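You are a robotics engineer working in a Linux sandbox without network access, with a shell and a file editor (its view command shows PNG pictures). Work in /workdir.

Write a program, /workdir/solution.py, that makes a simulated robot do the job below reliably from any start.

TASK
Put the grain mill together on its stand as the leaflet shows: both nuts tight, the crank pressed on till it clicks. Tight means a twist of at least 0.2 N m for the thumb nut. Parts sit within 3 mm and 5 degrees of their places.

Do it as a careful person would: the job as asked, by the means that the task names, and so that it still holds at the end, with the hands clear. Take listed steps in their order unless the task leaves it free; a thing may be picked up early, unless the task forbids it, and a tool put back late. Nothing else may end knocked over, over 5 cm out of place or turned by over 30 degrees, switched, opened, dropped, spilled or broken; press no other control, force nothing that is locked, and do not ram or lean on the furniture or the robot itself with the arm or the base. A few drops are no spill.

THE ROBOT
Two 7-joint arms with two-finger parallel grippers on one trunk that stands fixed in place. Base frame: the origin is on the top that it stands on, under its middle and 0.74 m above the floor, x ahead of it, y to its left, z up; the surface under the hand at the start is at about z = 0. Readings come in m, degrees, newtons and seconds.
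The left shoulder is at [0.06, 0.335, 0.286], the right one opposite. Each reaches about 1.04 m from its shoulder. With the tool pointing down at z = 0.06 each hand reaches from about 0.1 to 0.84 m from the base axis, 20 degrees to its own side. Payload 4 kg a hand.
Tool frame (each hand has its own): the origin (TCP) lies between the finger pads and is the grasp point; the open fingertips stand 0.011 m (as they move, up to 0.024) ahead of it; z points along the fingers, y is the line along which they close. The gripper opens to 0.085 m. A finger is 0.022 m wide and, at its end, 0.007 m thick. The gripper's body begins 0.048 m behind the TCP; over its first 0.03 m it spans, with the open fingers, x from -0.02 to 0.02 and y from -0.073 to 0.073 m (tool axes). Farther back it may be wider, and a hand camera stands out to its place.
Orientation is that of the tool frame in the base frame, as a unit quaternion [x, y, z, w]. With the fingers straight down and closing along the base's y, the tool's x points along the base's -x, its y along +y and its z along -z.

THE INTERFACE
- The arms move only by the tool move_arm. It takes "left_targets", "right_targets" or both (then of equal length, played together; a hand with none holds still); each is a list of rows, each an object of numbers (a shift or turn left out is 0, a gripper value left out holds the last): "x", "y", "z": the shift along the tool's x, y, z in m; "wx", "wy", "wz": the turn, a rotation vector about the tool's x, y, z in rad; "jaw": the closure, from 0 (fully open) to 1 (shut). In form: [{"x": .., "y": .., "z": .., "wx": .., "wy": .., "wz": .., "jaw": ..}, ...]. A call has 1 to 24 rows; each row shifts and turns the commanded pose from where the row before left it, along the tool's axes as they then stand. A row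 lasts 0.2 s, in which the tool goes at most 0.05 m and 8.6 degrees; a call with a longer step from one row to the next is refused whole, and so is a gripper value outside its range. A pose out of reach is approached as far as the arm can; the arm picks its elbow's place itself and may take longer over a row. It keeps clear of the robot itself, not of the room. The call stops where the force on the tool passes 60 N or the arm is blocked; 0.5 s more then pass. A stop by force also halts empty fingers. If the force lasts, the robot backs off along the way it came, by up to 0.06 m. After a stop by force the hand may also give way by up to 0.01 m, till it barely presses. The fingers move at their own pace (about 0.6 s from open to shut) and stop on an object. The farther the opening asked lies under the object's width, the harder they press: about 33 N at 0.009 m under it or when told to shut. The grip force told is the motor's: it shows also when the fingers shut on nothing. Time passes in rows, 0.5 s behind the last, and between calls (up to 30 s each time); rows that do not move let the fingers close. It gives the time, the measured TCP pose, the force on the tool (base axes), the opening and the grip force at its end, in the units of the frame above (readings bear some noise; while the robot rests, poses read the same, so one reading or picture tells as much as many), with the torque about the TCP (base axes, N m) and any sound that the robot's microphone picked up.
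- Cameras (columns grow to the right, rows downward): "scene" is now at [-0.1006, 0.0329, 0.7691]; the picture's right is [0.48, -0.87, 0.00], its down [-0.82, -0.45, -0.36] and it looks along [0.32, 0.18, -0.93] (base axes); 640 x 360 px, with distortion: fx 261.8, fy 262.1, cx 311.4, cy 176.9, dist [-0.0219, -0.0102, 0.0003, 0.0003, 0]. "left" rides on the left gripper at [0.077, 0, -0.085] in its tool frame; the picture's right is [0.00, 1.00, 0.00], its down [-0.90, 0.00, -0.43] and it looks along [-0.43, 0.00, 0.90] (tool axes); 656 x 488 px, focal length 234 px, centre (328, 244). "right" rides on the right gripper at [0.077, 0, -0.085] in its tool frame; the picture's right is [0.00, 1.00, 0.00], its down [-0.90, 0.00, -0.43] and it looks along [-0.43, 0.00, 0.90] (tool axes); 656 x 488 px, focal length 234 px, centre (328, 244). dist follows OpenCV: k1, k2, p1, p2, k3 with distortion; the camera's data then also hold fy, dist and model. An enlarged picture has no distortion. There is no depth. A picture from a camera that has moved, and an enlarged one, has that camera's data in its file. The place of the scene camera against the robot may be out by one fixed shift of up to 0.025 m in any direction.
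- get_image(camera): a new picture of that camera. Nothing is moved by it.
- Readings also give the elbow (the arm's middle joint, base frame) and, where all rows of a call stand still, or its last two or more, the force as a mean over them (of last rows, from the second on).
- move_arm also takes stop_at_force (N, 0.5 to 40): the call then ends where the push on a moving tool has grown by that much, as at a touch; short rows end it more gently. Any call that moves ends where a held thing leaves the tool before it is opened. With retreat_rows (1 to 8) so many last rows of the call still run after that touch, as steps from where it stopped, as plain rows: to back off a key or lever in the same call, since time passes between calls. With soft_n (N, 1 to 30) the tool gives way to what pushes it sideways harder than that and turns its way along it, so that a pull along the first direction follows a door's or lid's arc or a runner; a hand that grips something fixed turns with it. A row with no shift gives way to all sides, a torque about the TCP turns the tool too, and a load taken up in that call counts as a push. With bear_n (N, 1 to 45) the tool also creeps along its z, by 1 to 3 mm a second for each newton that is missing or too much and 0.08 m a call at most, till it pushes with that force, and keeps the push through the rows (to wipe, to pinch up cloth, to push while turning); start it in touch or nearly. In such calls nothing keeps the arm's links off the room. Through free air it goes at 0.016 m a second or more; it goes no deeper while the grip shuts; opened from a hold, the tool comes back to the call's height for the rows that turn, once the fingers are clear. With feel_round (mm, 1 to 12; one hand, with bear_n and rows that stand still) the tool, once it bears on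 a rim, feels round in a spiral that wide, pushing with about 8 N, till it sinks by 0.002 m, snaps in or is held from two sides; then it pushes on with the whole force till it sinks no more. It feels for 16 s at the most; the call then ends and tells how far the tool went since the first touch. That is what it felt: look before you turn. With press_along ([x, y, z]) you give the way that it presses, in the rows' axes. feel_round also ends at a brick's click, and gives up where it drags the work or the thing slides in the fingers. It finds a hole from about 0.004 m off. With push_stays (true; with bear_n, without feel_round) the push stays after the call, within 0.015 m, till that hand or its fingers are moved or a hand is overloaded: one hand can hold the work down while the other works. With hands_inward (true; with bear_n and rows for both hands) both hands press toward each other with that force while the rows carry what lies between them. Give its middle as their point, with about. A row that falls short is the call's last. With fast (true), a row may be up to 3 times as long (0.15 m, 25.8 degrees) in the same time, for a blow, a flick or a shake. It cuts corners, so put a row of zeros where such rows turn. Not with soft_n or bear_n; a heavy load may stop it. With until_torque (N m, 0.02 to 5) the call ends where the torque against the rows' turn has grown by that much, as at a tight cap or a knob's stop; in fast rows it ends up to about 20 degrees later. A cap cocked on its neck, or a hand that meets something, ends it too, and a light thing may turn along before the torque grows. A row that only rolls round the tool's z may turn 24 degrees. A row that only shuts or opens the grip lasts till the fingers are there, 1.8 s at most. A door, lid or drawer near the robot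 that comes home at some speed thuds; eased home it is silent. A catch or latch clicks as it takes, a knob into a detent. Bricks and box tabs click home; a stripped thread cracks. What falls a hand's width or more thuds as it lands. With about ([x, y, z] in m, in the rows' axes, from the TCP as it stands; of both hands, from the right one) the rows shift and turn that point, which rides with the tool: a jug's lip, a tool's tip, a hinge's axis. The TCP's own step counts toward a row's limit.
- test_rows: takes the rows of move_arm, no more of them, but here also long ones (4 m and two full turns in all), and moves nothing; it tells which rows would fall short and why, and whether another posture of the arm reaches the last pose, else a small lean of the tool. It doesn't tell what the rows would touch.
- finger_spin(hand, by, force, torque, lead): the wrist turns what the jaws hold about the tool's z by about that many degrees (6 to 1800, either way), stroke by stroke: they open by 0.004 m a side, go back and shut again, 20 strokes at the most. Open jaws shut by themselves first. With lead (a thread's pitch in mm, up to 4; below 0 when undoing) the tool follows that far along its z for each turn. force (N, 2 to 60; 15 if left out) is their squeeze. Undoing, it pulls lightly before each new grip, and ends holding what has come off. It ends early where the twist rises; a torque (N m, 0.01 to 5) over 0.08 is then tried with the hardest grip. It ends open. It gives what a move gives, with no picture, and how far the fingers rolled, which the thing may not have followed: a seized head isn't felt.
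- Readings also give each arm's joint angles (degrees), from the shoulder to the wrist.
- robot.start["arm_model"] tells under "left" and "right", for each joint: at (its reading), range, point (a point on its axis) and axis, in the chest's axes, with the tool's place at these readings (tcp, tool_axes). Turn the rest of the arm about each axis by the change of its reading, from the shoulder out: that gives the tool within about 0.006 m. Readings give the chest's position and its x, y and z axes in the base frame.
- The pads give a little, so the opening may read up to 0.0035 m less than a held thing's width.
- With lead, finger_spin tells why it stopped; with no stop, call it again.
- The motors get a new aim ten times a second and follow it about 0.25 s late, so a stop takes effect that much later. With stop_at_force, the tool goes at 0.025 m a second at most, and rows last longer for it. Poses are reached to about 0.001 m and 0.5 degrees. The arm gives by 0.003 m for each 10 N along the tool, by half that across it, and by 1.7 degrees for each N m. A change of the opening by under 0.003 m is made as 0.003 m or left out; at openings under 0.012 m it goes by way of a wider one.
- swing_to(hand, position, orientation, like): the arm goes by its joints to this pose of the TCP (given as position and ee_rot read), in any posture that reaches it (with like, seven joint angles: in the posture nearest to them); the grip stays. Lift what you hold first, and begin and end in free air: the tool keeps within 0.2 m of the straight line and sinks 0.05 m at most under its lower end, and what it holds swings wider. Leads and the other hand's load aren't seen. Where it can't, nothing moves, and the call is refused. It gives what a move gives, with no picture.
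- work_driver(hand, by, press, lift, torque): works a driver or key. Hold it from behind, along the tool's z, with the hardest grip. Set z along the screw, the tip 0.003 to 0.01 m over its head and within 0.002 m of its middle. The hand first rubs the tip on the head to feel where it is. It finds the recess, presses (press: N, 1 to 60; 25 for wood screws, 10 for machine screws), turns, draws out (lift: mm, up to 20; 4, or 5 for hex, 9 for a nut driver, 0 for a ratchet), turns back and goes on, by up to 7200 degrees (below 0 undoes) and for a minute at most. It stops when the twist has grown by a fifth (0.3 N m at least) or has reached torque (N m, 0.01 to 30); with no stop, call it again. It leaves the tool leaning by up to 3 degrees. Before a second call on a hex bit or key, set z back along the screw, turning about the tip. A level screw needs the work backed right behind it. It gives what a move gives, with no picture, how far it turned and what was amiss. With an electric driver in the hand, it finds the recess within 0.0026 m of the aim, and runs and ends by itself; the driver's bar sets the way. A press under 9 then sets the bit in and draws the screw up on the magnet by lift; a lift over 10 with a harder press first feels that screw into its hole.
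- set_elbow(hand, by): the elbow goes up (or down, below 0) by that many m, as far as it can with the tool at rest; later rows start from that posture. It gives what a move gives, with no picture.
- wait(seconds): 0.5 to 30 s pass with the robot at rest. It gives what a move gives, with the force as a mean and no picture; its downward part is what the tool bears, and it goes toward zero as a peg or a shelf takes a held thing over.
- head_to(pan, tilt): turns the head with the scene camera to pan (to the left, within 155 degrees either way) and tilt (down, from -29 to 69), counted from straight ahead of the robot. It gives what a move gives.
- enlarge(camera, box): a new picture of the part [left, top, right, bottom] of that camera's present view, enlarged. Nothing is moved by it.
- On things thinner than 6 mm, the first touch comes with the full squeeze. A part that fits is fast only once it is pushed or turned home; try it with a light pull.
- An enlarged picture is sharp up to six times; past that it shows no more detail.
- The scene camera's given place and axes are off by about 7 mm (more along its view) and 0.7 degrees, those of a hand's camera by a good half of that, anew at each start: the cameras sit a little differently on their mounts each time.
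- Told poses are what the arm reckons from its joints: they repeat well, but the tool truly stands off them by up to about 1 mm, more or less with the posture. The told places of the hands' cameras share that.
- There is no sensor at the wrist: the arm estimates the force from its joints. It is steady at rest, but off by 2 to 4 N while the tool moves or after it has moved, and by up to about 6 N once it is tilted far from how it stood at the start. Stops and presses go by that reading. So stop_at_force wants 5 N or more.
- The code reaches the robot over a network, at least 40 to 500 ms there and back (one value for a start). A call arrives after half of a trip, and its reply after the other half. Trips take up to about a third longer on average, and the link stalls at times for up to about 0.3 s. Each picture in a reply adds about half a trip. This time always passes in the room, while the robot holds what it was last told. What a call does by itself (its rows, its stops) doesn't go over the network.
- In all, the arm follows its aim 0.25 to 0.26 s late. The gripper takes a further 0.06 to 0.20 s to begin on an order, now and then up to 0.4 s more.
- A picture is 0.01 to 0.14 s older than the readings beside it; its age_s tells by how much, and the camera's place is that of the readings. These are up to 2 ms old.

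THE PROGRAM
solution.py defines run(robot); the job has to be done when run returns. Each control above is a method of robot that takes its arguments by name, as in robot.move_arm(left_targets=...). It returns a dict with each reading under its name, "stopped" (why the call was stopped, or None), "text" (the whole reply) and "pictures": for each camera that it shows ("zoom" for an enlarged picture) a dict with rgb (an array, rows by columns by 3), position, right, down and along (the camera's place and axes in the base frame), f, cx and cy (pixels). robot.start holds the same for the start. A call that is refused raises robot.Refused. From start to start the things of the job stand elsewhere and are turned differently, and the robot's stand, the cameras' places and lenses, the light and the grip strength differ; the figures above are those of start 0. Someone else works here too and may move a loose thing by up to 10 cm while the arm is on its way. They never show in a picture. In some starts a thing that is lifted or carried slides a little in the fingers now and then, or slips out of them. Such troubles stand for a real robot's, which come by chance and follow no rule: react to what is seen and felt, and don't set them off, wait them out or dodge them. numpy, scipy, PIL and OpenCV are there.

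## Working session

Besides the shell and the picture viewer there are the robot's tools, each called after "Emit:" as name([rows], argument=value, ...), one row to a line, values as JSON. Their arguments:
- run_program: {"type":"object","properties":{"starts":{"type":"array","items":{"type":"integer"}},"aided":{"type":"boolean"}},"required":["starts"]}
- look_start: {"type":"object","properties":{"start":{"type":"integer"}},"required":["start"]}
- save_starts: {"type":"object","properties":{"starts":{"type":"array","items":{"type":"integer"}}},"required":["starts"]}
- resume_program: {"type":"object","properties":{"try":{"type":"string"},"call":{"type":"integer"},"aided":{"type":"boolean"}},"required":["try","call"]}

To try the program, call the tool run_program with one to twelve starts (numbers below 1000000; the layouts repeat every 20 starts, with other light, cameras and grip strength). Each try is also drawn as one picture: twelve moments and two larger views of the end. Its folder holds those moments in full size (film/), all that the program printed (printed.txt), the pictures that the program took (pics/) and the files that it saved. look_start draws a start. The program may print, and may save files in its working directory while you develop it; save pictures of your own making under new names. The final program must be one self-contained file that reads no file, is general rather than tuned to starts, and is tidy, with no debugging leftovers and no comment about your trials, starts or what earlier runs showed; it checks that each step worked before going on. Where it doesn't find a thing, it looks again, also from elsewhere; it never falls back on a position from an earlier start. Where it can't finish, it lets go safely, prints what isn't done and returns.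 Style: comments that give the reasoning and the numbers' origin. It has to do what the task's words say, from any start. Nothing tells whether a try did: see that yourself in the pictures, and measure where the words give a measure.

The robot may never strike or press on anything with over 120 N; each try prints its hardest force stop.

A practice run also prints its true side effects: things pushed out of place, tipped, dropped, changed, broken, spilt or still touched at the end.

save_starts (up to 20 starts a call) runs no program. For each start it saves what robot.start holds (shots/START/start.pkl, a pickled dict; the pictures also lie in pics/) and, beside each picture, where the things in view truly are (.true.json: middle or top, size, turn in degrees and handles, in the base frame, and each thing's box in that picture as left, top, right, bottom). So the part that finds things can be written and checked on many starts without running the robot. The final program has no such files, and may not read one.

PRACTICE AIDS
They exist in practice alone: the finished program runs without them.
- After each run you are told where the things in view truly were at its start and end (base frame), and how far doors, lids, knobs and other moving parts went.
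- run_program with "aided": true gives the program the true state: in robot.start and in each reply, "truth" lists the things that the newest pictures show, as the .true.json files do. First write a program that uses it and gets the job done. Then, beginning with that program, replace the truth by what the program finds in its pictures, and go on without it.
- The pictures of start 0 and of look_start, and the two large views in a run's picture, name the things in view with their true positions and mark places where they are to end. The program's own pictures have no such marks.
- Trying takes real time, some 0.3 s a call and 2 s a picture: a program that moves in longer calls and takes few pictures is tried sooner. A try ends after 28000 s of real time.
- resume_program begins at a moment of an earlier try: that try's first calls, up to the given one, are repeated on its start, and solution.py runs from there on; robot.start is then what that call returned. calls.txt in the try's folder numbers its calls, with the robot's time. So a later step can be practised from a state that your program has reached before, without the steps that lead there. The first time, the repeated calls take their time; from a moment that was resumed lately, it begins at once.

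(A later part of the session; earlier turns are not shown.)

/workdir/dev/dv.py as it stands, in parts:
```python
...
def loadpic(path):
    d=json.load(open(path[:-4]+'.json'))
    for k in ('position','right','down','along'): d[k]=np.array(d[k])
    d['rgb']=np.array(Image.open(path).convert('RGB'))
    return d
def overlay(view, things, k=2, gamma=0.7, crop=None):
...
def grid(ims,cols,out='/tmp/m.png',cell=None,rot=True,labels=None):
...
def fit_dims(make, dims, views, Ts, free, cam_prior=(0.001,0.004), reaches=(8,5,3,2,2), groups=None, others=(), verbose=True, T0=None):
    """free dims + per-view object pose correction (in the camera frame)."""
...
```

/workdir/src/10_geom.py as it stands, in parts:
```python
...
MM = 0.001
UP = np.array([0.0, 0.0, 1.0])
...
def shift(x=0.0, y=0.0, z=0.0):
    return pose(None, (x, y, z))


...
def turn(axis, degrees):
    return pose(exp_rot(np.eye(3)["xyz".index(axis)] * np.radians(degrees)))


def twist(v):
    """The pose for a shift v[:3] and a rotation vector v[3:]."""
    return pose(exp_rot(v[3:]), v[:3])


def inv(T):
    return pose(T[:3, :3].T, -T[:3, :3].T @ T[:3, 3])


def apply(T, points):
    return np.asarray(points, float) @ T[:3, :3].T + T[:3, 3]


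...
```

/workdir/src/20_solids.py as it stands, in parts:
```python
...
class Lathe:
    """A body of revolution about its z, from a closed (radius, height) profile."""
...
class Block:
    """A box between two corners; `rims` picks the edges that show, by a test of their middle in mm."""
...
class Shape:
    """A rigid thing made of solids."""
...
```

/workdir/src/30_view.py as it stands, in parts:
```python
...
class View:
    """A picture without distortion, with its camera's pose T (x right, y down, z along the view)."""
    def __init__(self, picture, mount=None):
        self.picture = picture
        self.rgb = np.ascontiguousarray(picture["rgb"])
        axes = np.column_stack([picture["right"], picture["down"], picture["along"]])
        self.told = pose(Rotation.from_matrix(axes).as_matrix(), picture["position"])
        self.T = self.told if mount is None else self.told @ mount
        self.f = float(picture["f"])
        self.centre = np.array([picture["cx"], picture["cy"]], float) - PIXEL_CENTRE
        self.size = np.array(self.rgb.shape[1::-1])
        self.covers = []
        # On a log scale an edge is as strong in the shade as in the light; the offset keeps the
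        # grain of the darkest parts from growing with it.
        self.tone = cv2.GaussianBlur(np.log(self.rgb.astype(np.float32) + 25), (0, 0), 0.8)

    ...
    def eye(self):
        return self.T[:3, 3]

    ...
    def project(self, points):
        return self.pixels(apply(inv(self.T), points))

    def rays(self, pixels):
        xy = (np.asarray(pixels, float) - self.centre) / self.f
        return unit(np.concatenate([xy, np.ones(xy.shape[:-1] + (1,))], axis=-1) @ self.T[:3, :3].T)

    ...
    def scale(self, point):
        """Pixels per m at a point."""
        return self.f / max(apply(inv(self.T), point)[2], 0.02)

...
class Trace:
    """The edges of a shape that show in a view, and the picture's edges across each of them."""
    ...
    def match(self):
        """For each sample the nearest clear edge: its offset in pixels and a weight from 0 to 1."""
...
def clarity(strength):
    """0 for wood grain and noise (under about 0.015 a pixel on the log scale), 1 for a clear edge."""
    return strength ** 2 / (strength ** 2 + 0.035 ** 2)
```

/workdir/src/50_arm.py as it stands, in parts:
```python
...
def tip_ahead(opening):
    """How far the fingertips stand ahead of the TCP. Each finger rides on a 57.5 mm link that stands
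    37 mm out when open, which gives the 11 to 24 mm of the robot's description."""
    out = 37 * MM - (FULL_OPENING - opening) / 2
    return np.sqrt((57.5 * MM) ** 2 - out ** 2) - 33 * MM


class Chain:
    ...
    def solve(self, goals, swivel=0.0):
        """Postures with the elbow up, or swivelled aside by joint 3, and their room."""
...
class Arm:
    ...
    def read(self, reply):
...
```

View /tmp/m.png

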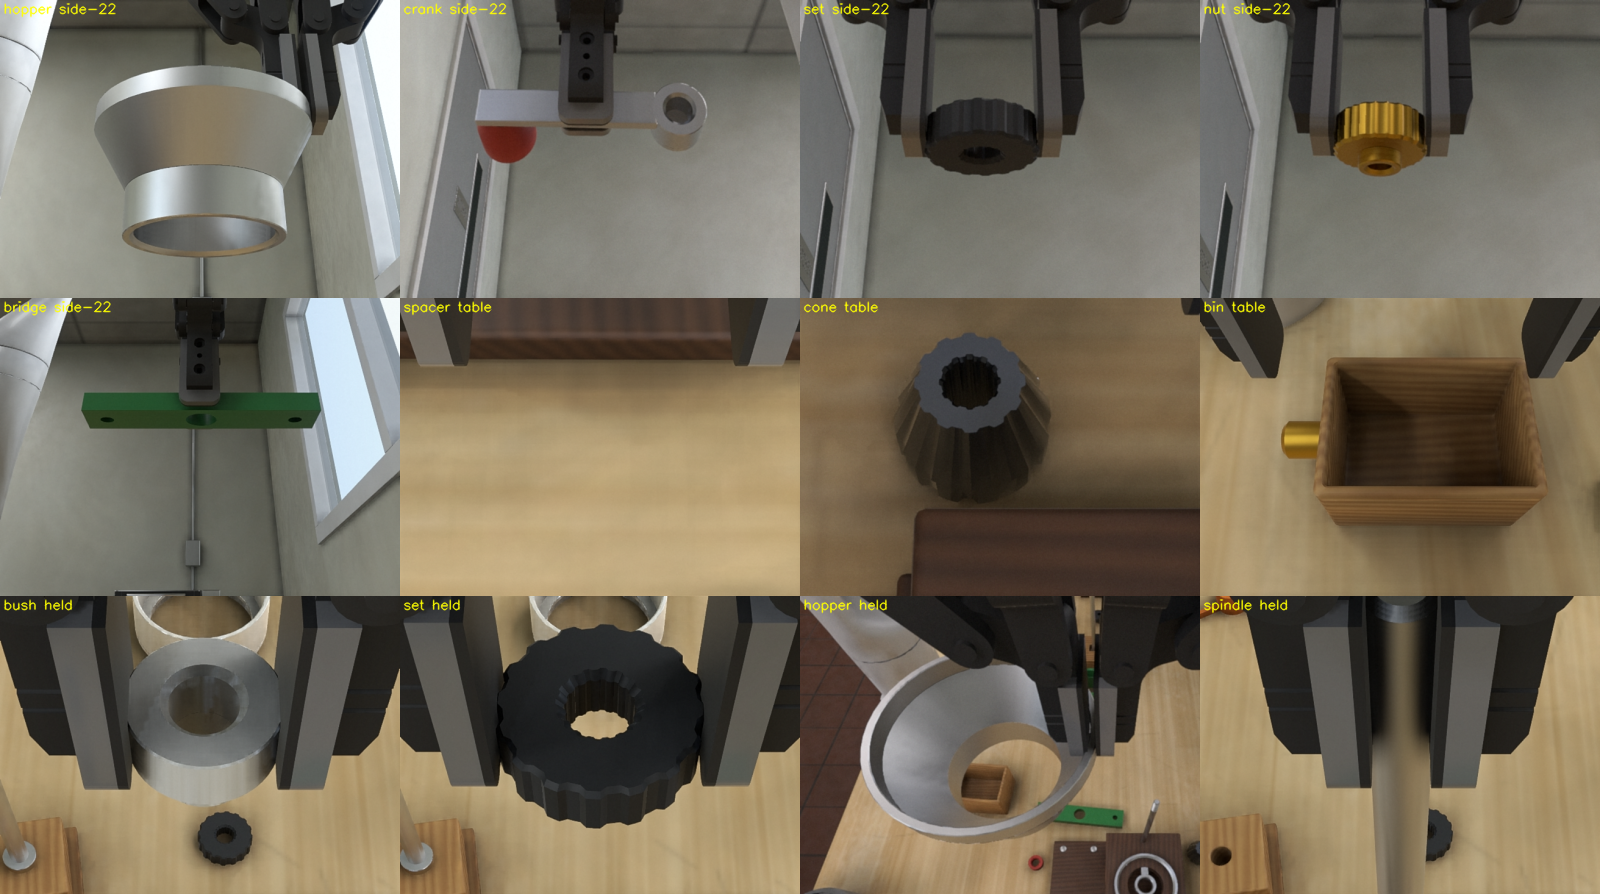

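```bash
cd /workdir; cat >> src/30_view.py <<'EOF'
def fit(views, shape, T, freedom, reach, others=(), frame=None):
    """Move a shape so that its edges lie on those of the views.

    freedom: how far it may be off along and about the axes of `frame` (three shifts in m, three turns
    in degrees; 0 holds it). reach: how far the edges may lie off at first, in m.
    Gives the pose and the share of its edges that were found."""
    frame = T @ shift(*shape.middle) if frame is None else frame
    sigma = np.r_[freedom[:3], np.radians(freedom[3:])]
    free = np.flatnonzero(sigma)
    x, rest = np.zeros(len(free)), inv(frame) @ T

    def posed(x):
        v = np.zeros(6)
        v[free] = x * sigma[free]
        return frame @ twist(v) @ rest

    widest = max(2.0, reach * max(v.scale(apply(T, shape.middle)) for v in views))
    for pixels in np.geomspace(widest, 2.0, 2 + int(np.log2(widest / 2) * 1.5)):
        traces = [Trace(v, shape, posed(x), pixels, others) for v in views]
        found = [t.match() for t in traces]
        offset, weight = np.concatenate([f[0] for f in found]), np.concatenate([f[1] for f in found])
        if len(offset) < 8:
            return posed(x), 0.0

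        def miss(x):
            P = posed(x)
            return np.concatenate([np.sum((t.view.project(apply(P, t.local)) - t.at) * t.normal, 1) for t in traces]) - offset

        x, r = descend(miss, x, weight, max(pixels / 3, 0.7))
    return posed(x), float(np.mean(weight * np.exp(-(r / 1.3) ** 2)))


def descend(miss, x, weight, spread):
    """Least squares that lets go of misses beyond `spread` pixels; x has a prior of 0 with a sigma of 1.
    Neighbouring samples err together, so each counts as if it were good to 1.2 pixels only."""
    r = miss(x)
    J = np.column_stack([(miss(x + 1e-3 * e) - r) / 1e-3 for e in np.eye(len(x))] + [np.zeros((len(r), 0))])
    for _ in range(6):
        w = weight / (1 + (r / spread) ** 2) ** 2 / 1.2 ** 2
        step = np.linalg.solve(J.T @ (J * w[:, None]) + np.eye(len(x)), -J.T @ (w * r) - x)
        x, r = x + step, r + J @ step
    return x, r


def edge_maps(tone):
    """How clear an edge each pixel has, across each of eight directions."""
    gx, gy = cv2.Sobel(tone, cv2.CV_32F, 1, 0) / 8, cv2.Sobel(tone, cv2.CV_32F, 0, 1) / 8
    xx, xy, yy = (gx * gx).mean(2), (gx * gy).mean(2), (gy * gy).mean(2)
    maps = []
    for a in np.arange(8) * np.pi / 8:
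        c, s = np.float32(np.cos(a)), np.float32(np.sin(a))
        across = np.maximum(c * c * xx + 2 * c * s * xy + s * s * yy, 0)
        maps.append(clarity(np.sqrt(across)) * (across / (xx + yy + 1e-9)) ** 3)
    return maps


def slide(view, shape, T, reach, others=(), along=None):
    """Search a reach (m) round a pose for the shift at which most edges agree. The shape keeps to the
    plane whose normal is `along` (level, if left out). Gives the pose and its agreement."""
    middle = apply(T, shape.middle)
    shrink = min(1.0, 2500 / view.scale(middle), 50 / (reach * view.scale(middle)))
    shrink = 2.0 ** (np.floor(np.log2(shrink) * 2) / 2)
    if shrink not in view.maps:
        small = cv2.resize(view.tone, None, fx=shrink, fy=shrink, interpolation=cv2.INTER_AREA)
        view.maps[shrink] = np.pad(edge_maps(small), ((0, 0), (52, 52), (52, 52)), constant_values=0.05)
    maps, r = view.maps[shrink], int(np.clip(reach * view.scale(middle) * shrink, 1, 50))
    trace = Trace(view, shape, T, 0, others, spacing=4 / shrink)
    if len(trace.at) < 8:
        return T, 0.0
    ways = np.round(np.arctan2(trace.normal[:, 1], trace.normal[:, 0]) * 8 / np.pi).astype(int) % 8
    total = np.zeros((2 * r + 1, 2 * r + 1), np.float32)
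    for (u, v), k in zip(np.round((trace.at + 0.5) * shrink - 0.5).astype(int) + 52, ways):
        total += maps[k, v - r:v + r + 1, u - r:u + r + 1]
    total = cv2.GaussianBlur(total, (0, 0), 0.7) / len(ways)
    v, u = np.unravel_index(total.argmax(), total.shape)
    seen = apply(T, trace.local.mean(0))
    way = view.rays(view.project(seen) + np.array([u - r, v - r]) / shrink)
    normal = UP if along is None else along
    return shift(*(view.eye + way * ((seen - view.eye) @ normal) / (way @ normal) - seen)) @ T, float(total[v, u])


EOF
sed -i 's/        self.covers = \[\]/        self.covers, self.maps = [], {}/' src/30_view.py
cat > dev/m_parts.py <<'EOF'
exec(open('/workdir/dev/dv.py').read())
import inspect
def hand_cover(w):
    w=w/MM; t=tip_ahead(w*MM)/MM; S=[]
    for s in (-1,1):
        S+= [Block((-11.5,s*(w/2-0.3),t-38),(11.5,s*(w/2+8),t+0.5),'f'),Block((-14,s*(w/2+1),t-70),(14,s*(w/2+33),t-36),'f'),Block((-8,s*w/2,t-40),(8,s*(w/2+14),t-6),'f')]
    S.append(Block((-20,-73,-100),(20,73,-47),'f'))
    return Shape(*S)
def bush(ro=11.6,rs=8.1,zs=8,ri=5.3,rc=6.8,zc=16.5,h=18,cs=0.8): return Shape(Lathe([(ri,0),(rs-cs,0),(rs,cs),(rs,zs),(ro,zs),(ro,h),(rc,h),(ri,zc)],'w'))
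def nut(ro=12.8,rs=6,zs=4,ri=3,h=14): return Shape(Lathe([(ri,0),(rs,0),(rs,zs),(ro,zs),(ro,h),(ri,h)],'w'))
def spacer(ro=9.6,ri=5.3,rc=6.6,zc=7.7,h=9): return Shape(Lathe([(ri,0),(ro,0),(ro,h),(rc,h),(ri,zc)],'w'))
def ring(ro=25.3,ri=19.5,rc=21.5,zc=22,h=24): return Shape(Lathe([(ri,0),(ro,0),(ro,h),(rc,h),(ri,zc)],'w'))
def setr(ro=15.7,ri=5.8,h=10): return Shape(Lathe([(ri,0),(ro,0),(ro,h),(ri,h)],'w'))
def cone(ro=16.3,rt=10.3,ri=5.8,h=26): return Shape(Lathe([(ri,0),(ro,0),(rt,h),(ri,h)],'w'))
def housing(ro=29.7,ri=25.7,rc=27.3,zc=36.4,rl=21.5,zl=26,h=38): return Shape(Lathe([(rl,0),(ro,0),(ro,h),(rc,h),(ri,zc),(ri,zl),(rl,zl)],'w'))
def hopper(ro=44,ri=40.3,zb=38,zi=38,rn=29.8,zn=18,rni=25.8,zni=18,h=46): return Shape(Lathe([(rni,0),(rn,0),(rn,zn),(ro,zb),(ro,h),(ri,h),(ri,zi),(rni,zni)],'w'))
def spindle(r=5,rc=9,z0=16,z1=21,h=134,c=1.5,cb=1): return Shape(Lathe([(0,0),(r-cb,0),(r,cb),(r,z0),(rc,z0),(rc,z1),(r,z1),(r,h-c),(r-c,h),(0,h)],'w'))
def bridge(l=64,w=13,h=10,y=52,r=3.6,rm=8.5):
    return Shape(Block((-l,-w,0),(l,w,h),'g'),*[Lathe([(rr,h+.01),(rr+.01,h+.01)],'g',at=(x,0,0),rims=[0],walls=False) for x,rr in((-y,r),(0,rm),(y,r))])
def crank(rh=11,hh=18,rs=5.3,b0=1,b1=6,bw=8,bl=81,k=72,kr0=7,kr=12,kz=22,kr2=11,kz2=32,kt=6,h=37,rsc=7):
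    return Shape(Lathe([(0,14),(rs,14),(rs,1.5),(rsc,0),(rh,0),(rh,hh),(0,hh)],'s'),Block((8,-bw,b0),(bl,bw,b1),'s'),Lathe([(0,b1),(kr0,b1),(kr,kz),(kr2,kz2),(kt,h),(0,h)],'r',at=(k,0,0),rims=[4]))
def binn(l=42,w=30,h=46,t=4,kr=8,kz=28,kl=16):
    return Shape(Block((-l,-w,0),(l,w,4),'b',rims=lambda x,y,z:z<1),Block((-l,-w,0),(l,-w+t,h),'b',rims=lambda x,y,z:z>h-1 and abs(x)<1 or abs(y)>w-1 and 1<z<h-1),Block((-l,w,0),(l,w-t,h),'b',rims=lambda x,y,z:z>h-1 and abs(x)<1 or abs(y)>w-1 and 1<z<h-1),
      Block((-l,-w,0),(-l+t,w,h),'b',rims=lambda x,y,z:z>h-1 and abs(y)<1),Block((l,-w,0),(l-t,w,h),'b',rims=lambda x,y,z:z>h-1 and abs(y)<1))
ML=twist(np.array([-0.0051,-0.0017,0.0065,-0.0035,0.0011,-0.0035]))
log=pickle.load(open('runs/007_start0/log.pkl','rb')); D={e['tag']:e for e in log}
P3='runs/003_start0/pics/'
J={'bush':(bush,(0.184,-0.13,0),['047'],'right'),'nut':(nut,(0.244,-0.126,0),['023'],'right'),'spacer':(spacer,(0.243,0.024,0),['022','050'],None),'ring':(ring,(0.168,-0.016,0),['049'],'right'),
'set':(setr,(0.315,-0.223,0),[],'right'),'cone':(cone,(0.466,0.107,0),['031'],None),'housing':(housing,(0.306,0.397,0),['035','040'],'left'),'hopper':(hopper,(0.433,0.307,0),['034','041'],'left'),
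'spindle':(spindle,(0.428,-0.196,0.014),['056','057','060','021'],'right'),'bridge':(bridge,(0.296,0.163,0),['024','036'],'left'),'crank':(crank,None,['032','052','061'],'right'),'bin':(binn,(0.149,0.1965,0),['039'],'right')}
ims=[];labs=[]
for name in sys.argv[1:]:
    make,p,ex,hold=J[name]
    dims={k:float(q.default) for k,q in inspect.signature(make).parameters.items()}; sh=make(**dims)
    T=shift(*p) if p else None
    if name=='bridge': T=T@turn('z',-6)
    if name=='bin': T=T@turn('z',-4)
    if name=='crank': T=shift(0.429,-0.084,0.012)@turn('z',-120)@turn('x',88)@shift(-0.0365,0,-0.0185)
    V=[];Ts=[]
    for n in ex:
        V.append(View(loadpic(P3+n+'_zoom.png'),ML if n<'045' else None)); Ts.append(T)
    tags=[name+' table'] if name!='spacer' else []
    if hold and name!='bin': tags+=[name+' side0',name+' side-22']+([name+' held'] if name not in('spindle','crank') else [])
    for t in tags:
        e=D[t]; v=View(e['pic'],ML if e['hand']=='left' else None); V.append(v)
        Tt=T
        if 'table' not in t:
            Tt=e['T'][hold]@inv(D[name+' gripped']['T'][hold])@T
            if name=='crank': Tt=Tt
        Ts.append(Tt); v.hand=(hand_cover(e['w'][hold or 'left']),e['T'][hold or 'left'])
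    T2=[]
    for v,T_ in zip(V,Ts):
        a,s=slide(v,sh,T_,0.012,along=v.T[:3,2])
        if hasattr(v,'hand'): v.covers=[(v.hand[0],a@inv(T_)@v.hand[1])]
        a,s=fit([v],sh,a,(.006,.006,.006,1.5,1.5,1.5),0.001); T2.append(a)
    keep={'bush':'h','nut':'h','spacer':'h','ring':'h','set':'h','cone':'h','housing':'h','hopper':'ro','spindle':'h','bridge':'l','crank':'h','bin':'w'}[name]
    print(name)
    d,T3=fit_dims(make,dims,V,T2,[k for k in dims if k!=keep and not(name=='bin' and k[0]=='k')],cam_prior=(0.003,0.015),reaches=(8,6,4,3,2,2))
    for v,t in list(zip(V,T3))[:5]: ims.append(overlay(v,[(make(**d),t)],k=1,crop=True)); labs.append(name)
grid(ims,7,cell=(270,230),labels=labs)
EOF
rm -f /tmp/m.png; time python3 dev/m_parts.py bush nut spacer ring set cone housing hopper spindle bridge crank bin
```

```text
bush
ro=11.91(±0.06), rs=7.99(±0.05), zs=8.26(±0.05), ri=5.28(±0.03), rc=6.54(±0.03), zc=17.06(±0.05), cs=1.16(±0.05)
med res [0.12, 0.28, 0.22, 0.51, 0.53]
nut
ro=12.72(±0.06), rs=5.79(±0.06), zs=4.06(±0.04), ri=3.30(±0.03)
med res [0.76, 0.68, 0.19, 0.57, 0.73]
spacer
ro=9.70(±0.06), ri=5.41(±0.03), rc=6.65(±0.04), zc=7.80(±0.03)
med res [0.42, 0.17]
ring
ro=25.53(±0.05), ri=19.39(±0.04), rc=21.57(±0.05), zc=20.95(±0.03)
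med res [0.6, 0.55, 0.13, 0.25, 0.94]
set
ro=15.64(±0.09), ri=6.16(±0.04)
med res [0.71, 0.11, 0.75, 0.81]
cone
ro=16.54(±0.13), rt=10.28(±0.09), ri=5.68(±0.06)
med res [0.75, 0.41]
housing
ro=29.92(±0.04), ri=25.94(±0.03), rc=27.19(±0.03), zc=36.76(±0.02), rl=21.16(±0.02), zl=26.18(±0.03)
med res [0.31, 0.28, 0.35, 0.29, 0.26, 0.39]
hopper
ri=41.25(±0.02), zb=37.87(±0.05), zi=37.51(±0.06), rn=29.90(±0.03), zn=15.48(±0.04), rni=26.08(±0.02), zni=15.28(±0.06), h=45.62(±0.05)
med res [0.26, 0.32, 0.25, 0.25, 0.25, 0.46]
spindle
r=5.00(±0.02), rc=8.85(±0.04), z0=16.21(±0.10), z1=20.94(±0.13), c=1.42(±0.02), cb=1.13(±0.08)
med res [0.03, 0.12, 0.03, 0.17, 0.12, 0.13, 0.18]
bridge
w=12.95(±0.03), h=9.84(±0.05), y=52.09(±0.07), r=3.65(±0.04), rm=8.42(±0.03)
med res [0.07, 0.07, 0.11, 0.07, 0.08, 0.25]
crank
rh=11.07(±0.03), hh=16.86(±0.05), rs=5.38(±0.06), b0=-0.02(±0.04), b1=4.61(±0.04), bw=6.84(±0.04), bl=81.96(±0.18), k=72.19(±0.16), kr0=7.05(±0.09), kr=12.05(±0.06), kz=15.83(±0.20), kr2=11.93(±0.06), kz2=31.95(±0.14), kt=6.86(±0.06), rsc=6.69(±0.05)
med res [0.32, 0.45, 0.21, 0.17, 0.29, 0.26]
bin
l=43.02(±0.11), h=41.56(±0.98), t=4.69(±0.04)
med res [0.29, 0.14]
real	0m6.773s
user	0m6.444s
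sys	0m0.327s
```

View /tmp/m.png

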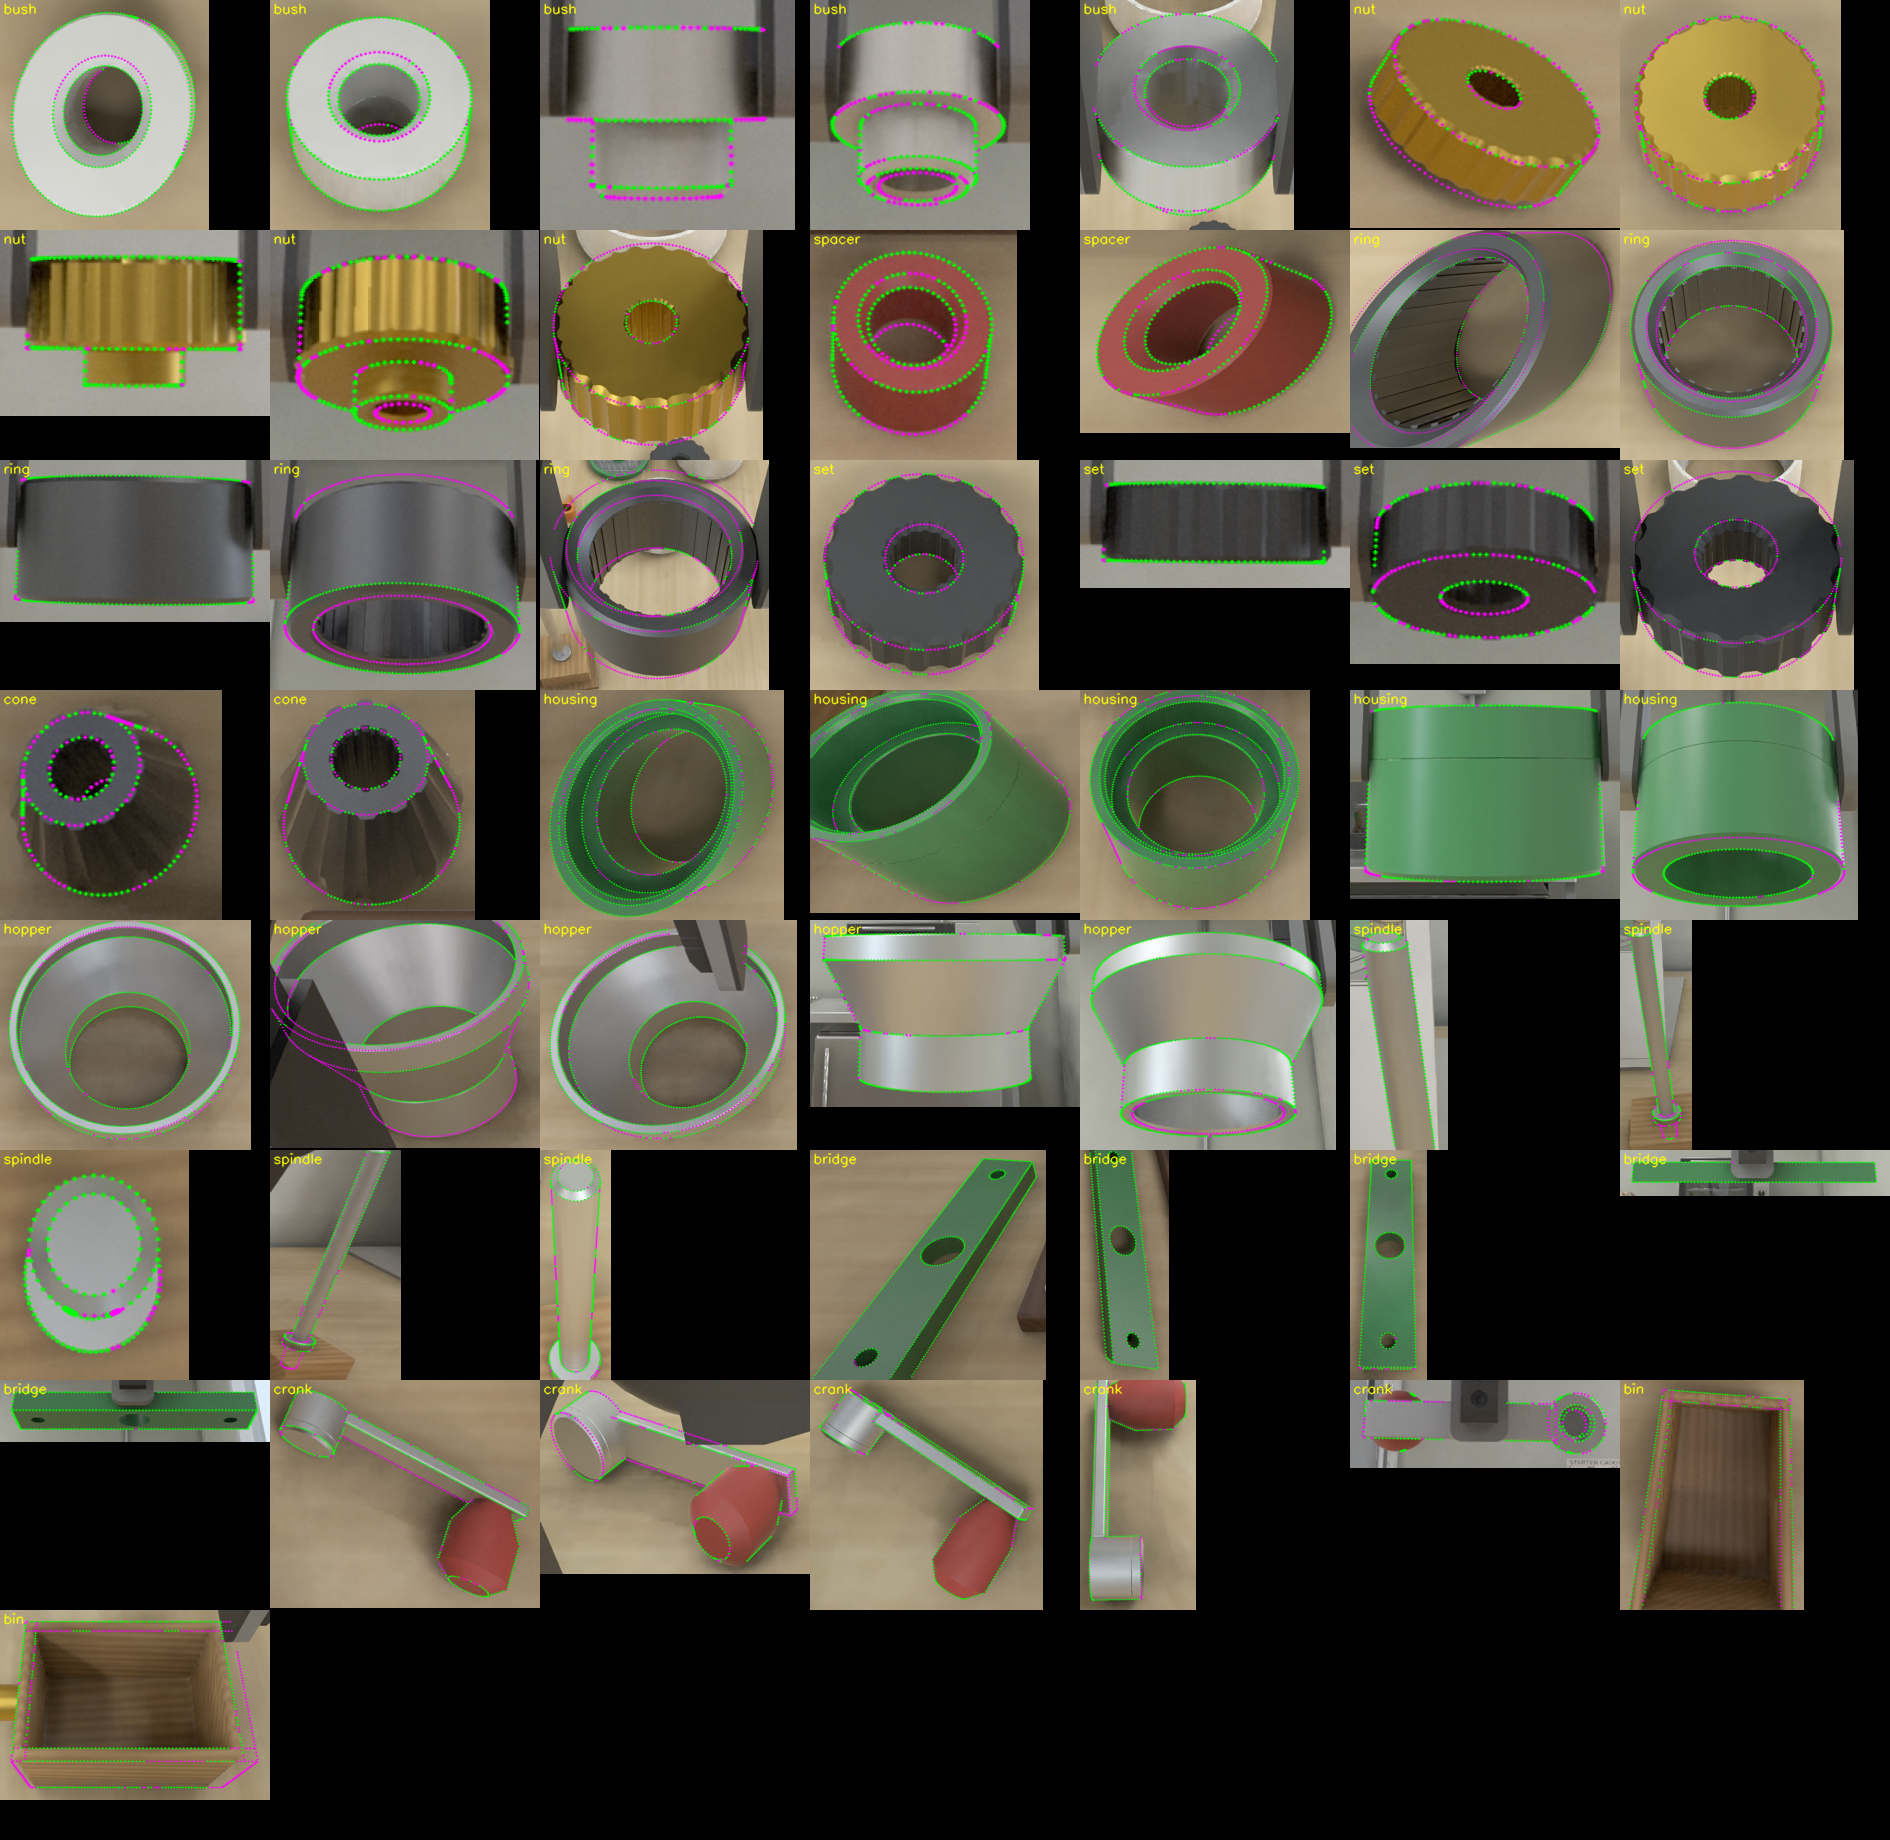

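```bash
cd /workdir; ls -la . src dev; cat src/10_geom.py src/20_solids.py
```

```text
.:
total 56
drwxr-xr-x  8 agent agent  4096 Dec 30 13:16 .
drwxr-xr-x 22 root  root   4096 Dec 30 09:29 ..
drwxr-xr-x  2 agent agent  4096 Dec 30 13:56 dev
drwxr-xr-x  2 agent agent  4096 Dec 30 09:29 pics
drwxr-xr-x  8 agent agent  4096 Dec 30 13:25 runs
drwxr-xr-x 22 agent agent  4096 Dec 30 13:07 shots
-rw-r--r--  1 agent agent 24338 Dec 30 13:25 solution.py
drwxr-xr-x  2 agent agent  4096 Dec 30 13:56 src
drwxr-xr-x  3 agent agent  4096 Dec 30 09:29 start0

dev:
total 60
drwxr-xr-x 2 agent agent 4096 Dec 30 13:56 .
drwxr-xr-x 8 agent agent 4096 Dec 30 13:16 ..
-rw-r--r-- 1 agent agent 2837 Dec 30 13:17 ba0.py
-rw-r--r-- 1 agent agent 2820 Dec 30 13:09 base.py
-rw-r--r-- 1 agent agent 4517 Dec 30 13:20 dv.py
-rw-r--r-- 1 agent agent  736 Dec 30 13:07 e1.py
-rw-r--r-- 1 agent agent 2196 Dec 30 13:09 e2.py
-rw-r--r-- 1 agent agent 1563 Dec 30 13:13 e3.py
-rw-r--r-- 1 agent agent 2362 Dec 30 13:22 e4.py
-rw-r--r-- 1 agent agent 3770 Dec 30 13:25 e5.py
-rw-r--r-- 1 agent agent 4957 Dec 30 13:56 m_parts.py
-rw-r--r-- 1 agent agent 2500 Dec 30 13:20 m_stand.py
-rw-r--r-- 1 agent agent  663 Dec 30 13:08 mont.py

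src:
total 40
drwxr-xr-x 2 agent agent 4096 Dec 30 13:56 .
drwxr-xr-x 8 agent agent 4096 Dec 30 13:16 ..
-rw-r--r-- 1 agent agent 1721 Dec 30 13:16 10_geom.py
-rw-r--r-- 1 agent agent 6150 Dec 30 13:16 20_solids.py
-rw-r--r-- 1 agent agent 8978 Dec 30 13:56 30_view.py
-rw-r--r-- 1 agent agent 7905 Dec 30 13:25 50_arm.py
import itertools

import cv2
import numpy as np
from scipy import ndimage
from scipy.spatial.transform import Rotation

MM = 0.001
UP = np.array([0.0, 0.0, 1.0])


# ----------------------------------------------------------------------------------------------
# Poses: 4 x 4 matrices, lengths in m, angles in degrees unless a name says otherwise
# ----------------------------------------------------------------------------------------------

def pose(rot=None, pos=(0.0, 0.0, 0.0)):
    T = np.eye(4)
    if rot is not None:
        T[:3, :3] = rot
    T[:3, 3] = pos
    return T


def shift(x=0.0, y=0.0, z=0.0):
    return pose(None, (x, y, z))


def exp_rot(rad):
    return cv2.Rodrigues(np.asarray(rad, float))[0]


def log_rot(rot):
    return Rotation.from_matrix(rot).as_rotvec()


def turn(axis, degrees):
    return pose(exp_rot(np.eye(3)["xyz".index(axis)] * np.radians(degrees)))


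def twist(v):
    """The pose for a shift v[:3] and a rotation vector v[3:]."""
    return pose(exp_rot(v[3:]), v[:3])


def inv(T):
    return pose(T[:3, :3].T, -T[:3, :3].T @ T[:3, 3])


def apply(T, points):
    return np.asarray(points, float) @ T[:3, :3].T + T[:3, 3]


def unit(v):
    return v / np.maximum(np.linalg.norm(v, axis=-1, keepdims=True), 1e-12)


def wrap(degrees, period=360.0):
    return (degrees + period / 2) % period - period / 2


def heading(v):
    return np.degrees(np.arctan2(v[1], v[0]))


def lean(T):
    """The angle of a pose's z from the vertical."""
    return np.degrees(np.arccos(np.clip(T[2, 2], -1, 1)))


def apart(A, B):
    """Distance and angle between two poses."""
    return np.linalg.norm(A[:3, 3] - B[:3, 3]), np.degrees(np.linalg.norm(log_rot(A[:3, :3].T @ B[:3, :3])))


# ----------------------------------------------------------------------------------------------
# Solids: they give the edges that a camera sees and tell what a ray hits. Sizes are given in mm.
# ----------------------------------------------------------------------------------------------

class Lathe:
    """A body of revolution about its z, from a closed (radius, height) profile."""

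    def __init__(self, profile, paint, at=(0, 0, 0), rims=None, walls=True, seen=True):
        self.profile = np.array(profile, float) * MM
        self.paint, self.seen, self.walls = paint, seen, walls
        self.T = pose(None, np.array(at, float) * MM)
        self.rims = [i for i in range(len(profile)) if profile[i][0] > 0] if rims is None else rims
        self.sides = list(zip(self.profile, np.roll(self.profile, -1, axis=0)))

    def edges(self, eye, step):
        points, ways = [np.zeros((0, 3))], [np.zeros((0, 3))]
        for r, z in self.profile[self.rims]:
            a = np.linspace(0, 2 * np.pi, max(12, int(2 * np.pi * r / step)), endpoint=False)
            points.append(np.column_stack([r * np.cos(a), r * np.sin(a), np.full(len(a), z)]))
            ways.append(np.column_stack([-np.sin(a), np.cos(a), np.zeros(len(a))]))
        # The outline of a wall lies where the line of sight grazes it. Profiles run outward along
        # the underside, so the outer walls are those that rise.
        for (r0, z0), (r1, z1) in self.sides if self.walls else ():
            if z1 - z0 < 2 * MM:
                continue
            graze = (r0 + (r1 - r0) / (z1 - z0) * (eye[2] - z0)) / max(np.hypot(eye[0], eye[1]), 1e-9)
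            if abs(graze) < 1:
                for a in np.arctan2(eye[1], eye[0]) + np.array([-1, 1]) * np.arccos(graze):
                    p, w = line_samples([r0 * np.cos(a), r0 * np.sin(a), z0], [r1 * np.cos(a), r1 * np.sin(a), z1], step)
                    points.append(p)
                    ways.append(w)
        return np.vstack(points), np.vstack(ways)

    def hit(self, start, way, near):
        """How far each ray goes to the surface (inf if it misses); hits nearer than `near` don't count."""
        best = np.full(len(way), np.inf)
        a0 = way[:, 0] ** 2 + way[:, 1] ** 2
        b0 = start[:, 0] * way[:, 0] + start[:, 1] * way[:, 1]
        c0 = start[:, 0] ** 2 + start[:, 1] ** 2
        with np.errstate(divide="ignore", invalid="ignore"):
            for (r0, z0), (r1, z1) in self.sides:
                if abs(z1 - z0) < 1e-6:
                    t = (z0 - start[:, 2]) / way[:, 2]
                    rr = c0 + t * (2 * b0 + t * a0)
                    best = np.where((t > near) & (rr > min(r0, r1) ** 2) & (rr < max(r0, r1) ** 2) & (t < best), t, best)
                elif max(r0, r1) > 0:
                    slope = (r1 - r0) / (z1 - z0)
                    r, dr = r0 + slope * (start[:, 2] - z0), slope * way[:, 2]
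                    a, b, c = a0 - dr * dr, b0 - r * dr, c0 - r * r
                    root = np.sqrt(b * b - a * c)
                    for t in ((-b - root) / a, (-b + root) / a):
                        z = start[:, 2] + t * way[:, 2]
                        best = np.where((t > near) & (z > min(z0, z1)) & (z < max(z0, z1)) & (t < best), t, best)
        return best

    def hull(self):
        a = np.linspace(0, 2 * np.pi, 16, endpoint=False)
        return np.vstack([np.column_stack([r * np.cos(a), r * np.sin(a), np.full(16, z)]) for r, z in self.profile])


class Block:
    """A box between two corners; `rims` picks the edges that show, by a test of their middle in mm."""

    def __init__(self, low, high, paint, rims=None, seen=True):
        self.low, self.high = np.minimum(low, high) * MM, np.maximum(low, high) * MM
        self.paint, self.seen, self.T = paint, seen, np.eye(4)
        corners = self.hull()
        self.lines = [(a, b) for a, b in itertools.combinations(corners, 2)
                      if np.count_nonzero(a != b) == 1 and (rims is None or rims(*((a + b) / 2 / MM)))]

    def edges(self, eye, step):
        found = [line_samples(a, b, step) for a, b in self.lines] + [(np.zeros((0, 3)),) * 2]
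        return np.vstack([f[0] for f in found]), np.vstack([f[1] for f in found])

    def hit(self, start, way, near):
        with np.errstate(divide="ignore", invalid="ignore"):
            t0, t1 = (self.low - start) / way, (self.high - start) / way
        enter, leave = np.nanmax(np.minimum(t0, t1), axis=1), np.nanmin(np.maximum(t0, t1), axis=1)
        return np.where(leave > np.maximum(enter, near), np.maximum(enter, near), np.inf)

    def hull(self):
        return np.array(list(itertools.product(*zip(self.low, self.high))))


def line_samples(a, b, step):
    a, b = np.asarray(a, float), np.asarray(b, float)
    n = max(1, int(np.linalg.norm(b - a) / step))
    return a + (b - a) * ((np.arange(n) + 0.5) / n)[:, None], np.tile(unit(b - a), (n, 1))


class Shape:
    """A rigid thing made of solids."""

    def __init__(self, *solids):
        self.solids = solids
        self.hull = np.vstack([apply(s.T, s.hull()) for s in solids])
        self.middle = (self.hull.min(0) + self.hull.max(0)) / 2
        self.size = self.hull.max(0) - self.hull.min(0)

    def edges(self, eye, step):
        found = [(s, *s.edges(eye - s.T[:3, 3], step)) for s in self.solids if s.seen]
        return np.vstack([p + s.T[:3, 3] for s, p, _ in found]), np.vstack([w for _, _, w in found])

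    def hits(self, start, way, near=0.0):
        """One row for each solid: how far each ray goes to it."""
        start = np.broadcast_to(start, way.shape)
        return np.array([s.hit(start - s.T[:3, 3], way, near) for s in self.solids])


def in_sight(points, eye, things):
    """Which points see the eye past the (shape, pose) things."""
    way = unit(eye - points)
    far = np.linalg.norm(eye - points, axis=1)
    clear = np.ones(len(points), bool)
    for shape, T in things:
        back = inv(T)
        # A ray that starts on an outline grazes its own surface, so the first 0.7 mm are free.
        clear &= shape.hits(apply(back, points), way @ back[:3, :3].T, 0.7 * MM).min(0) > far
    return clear
```

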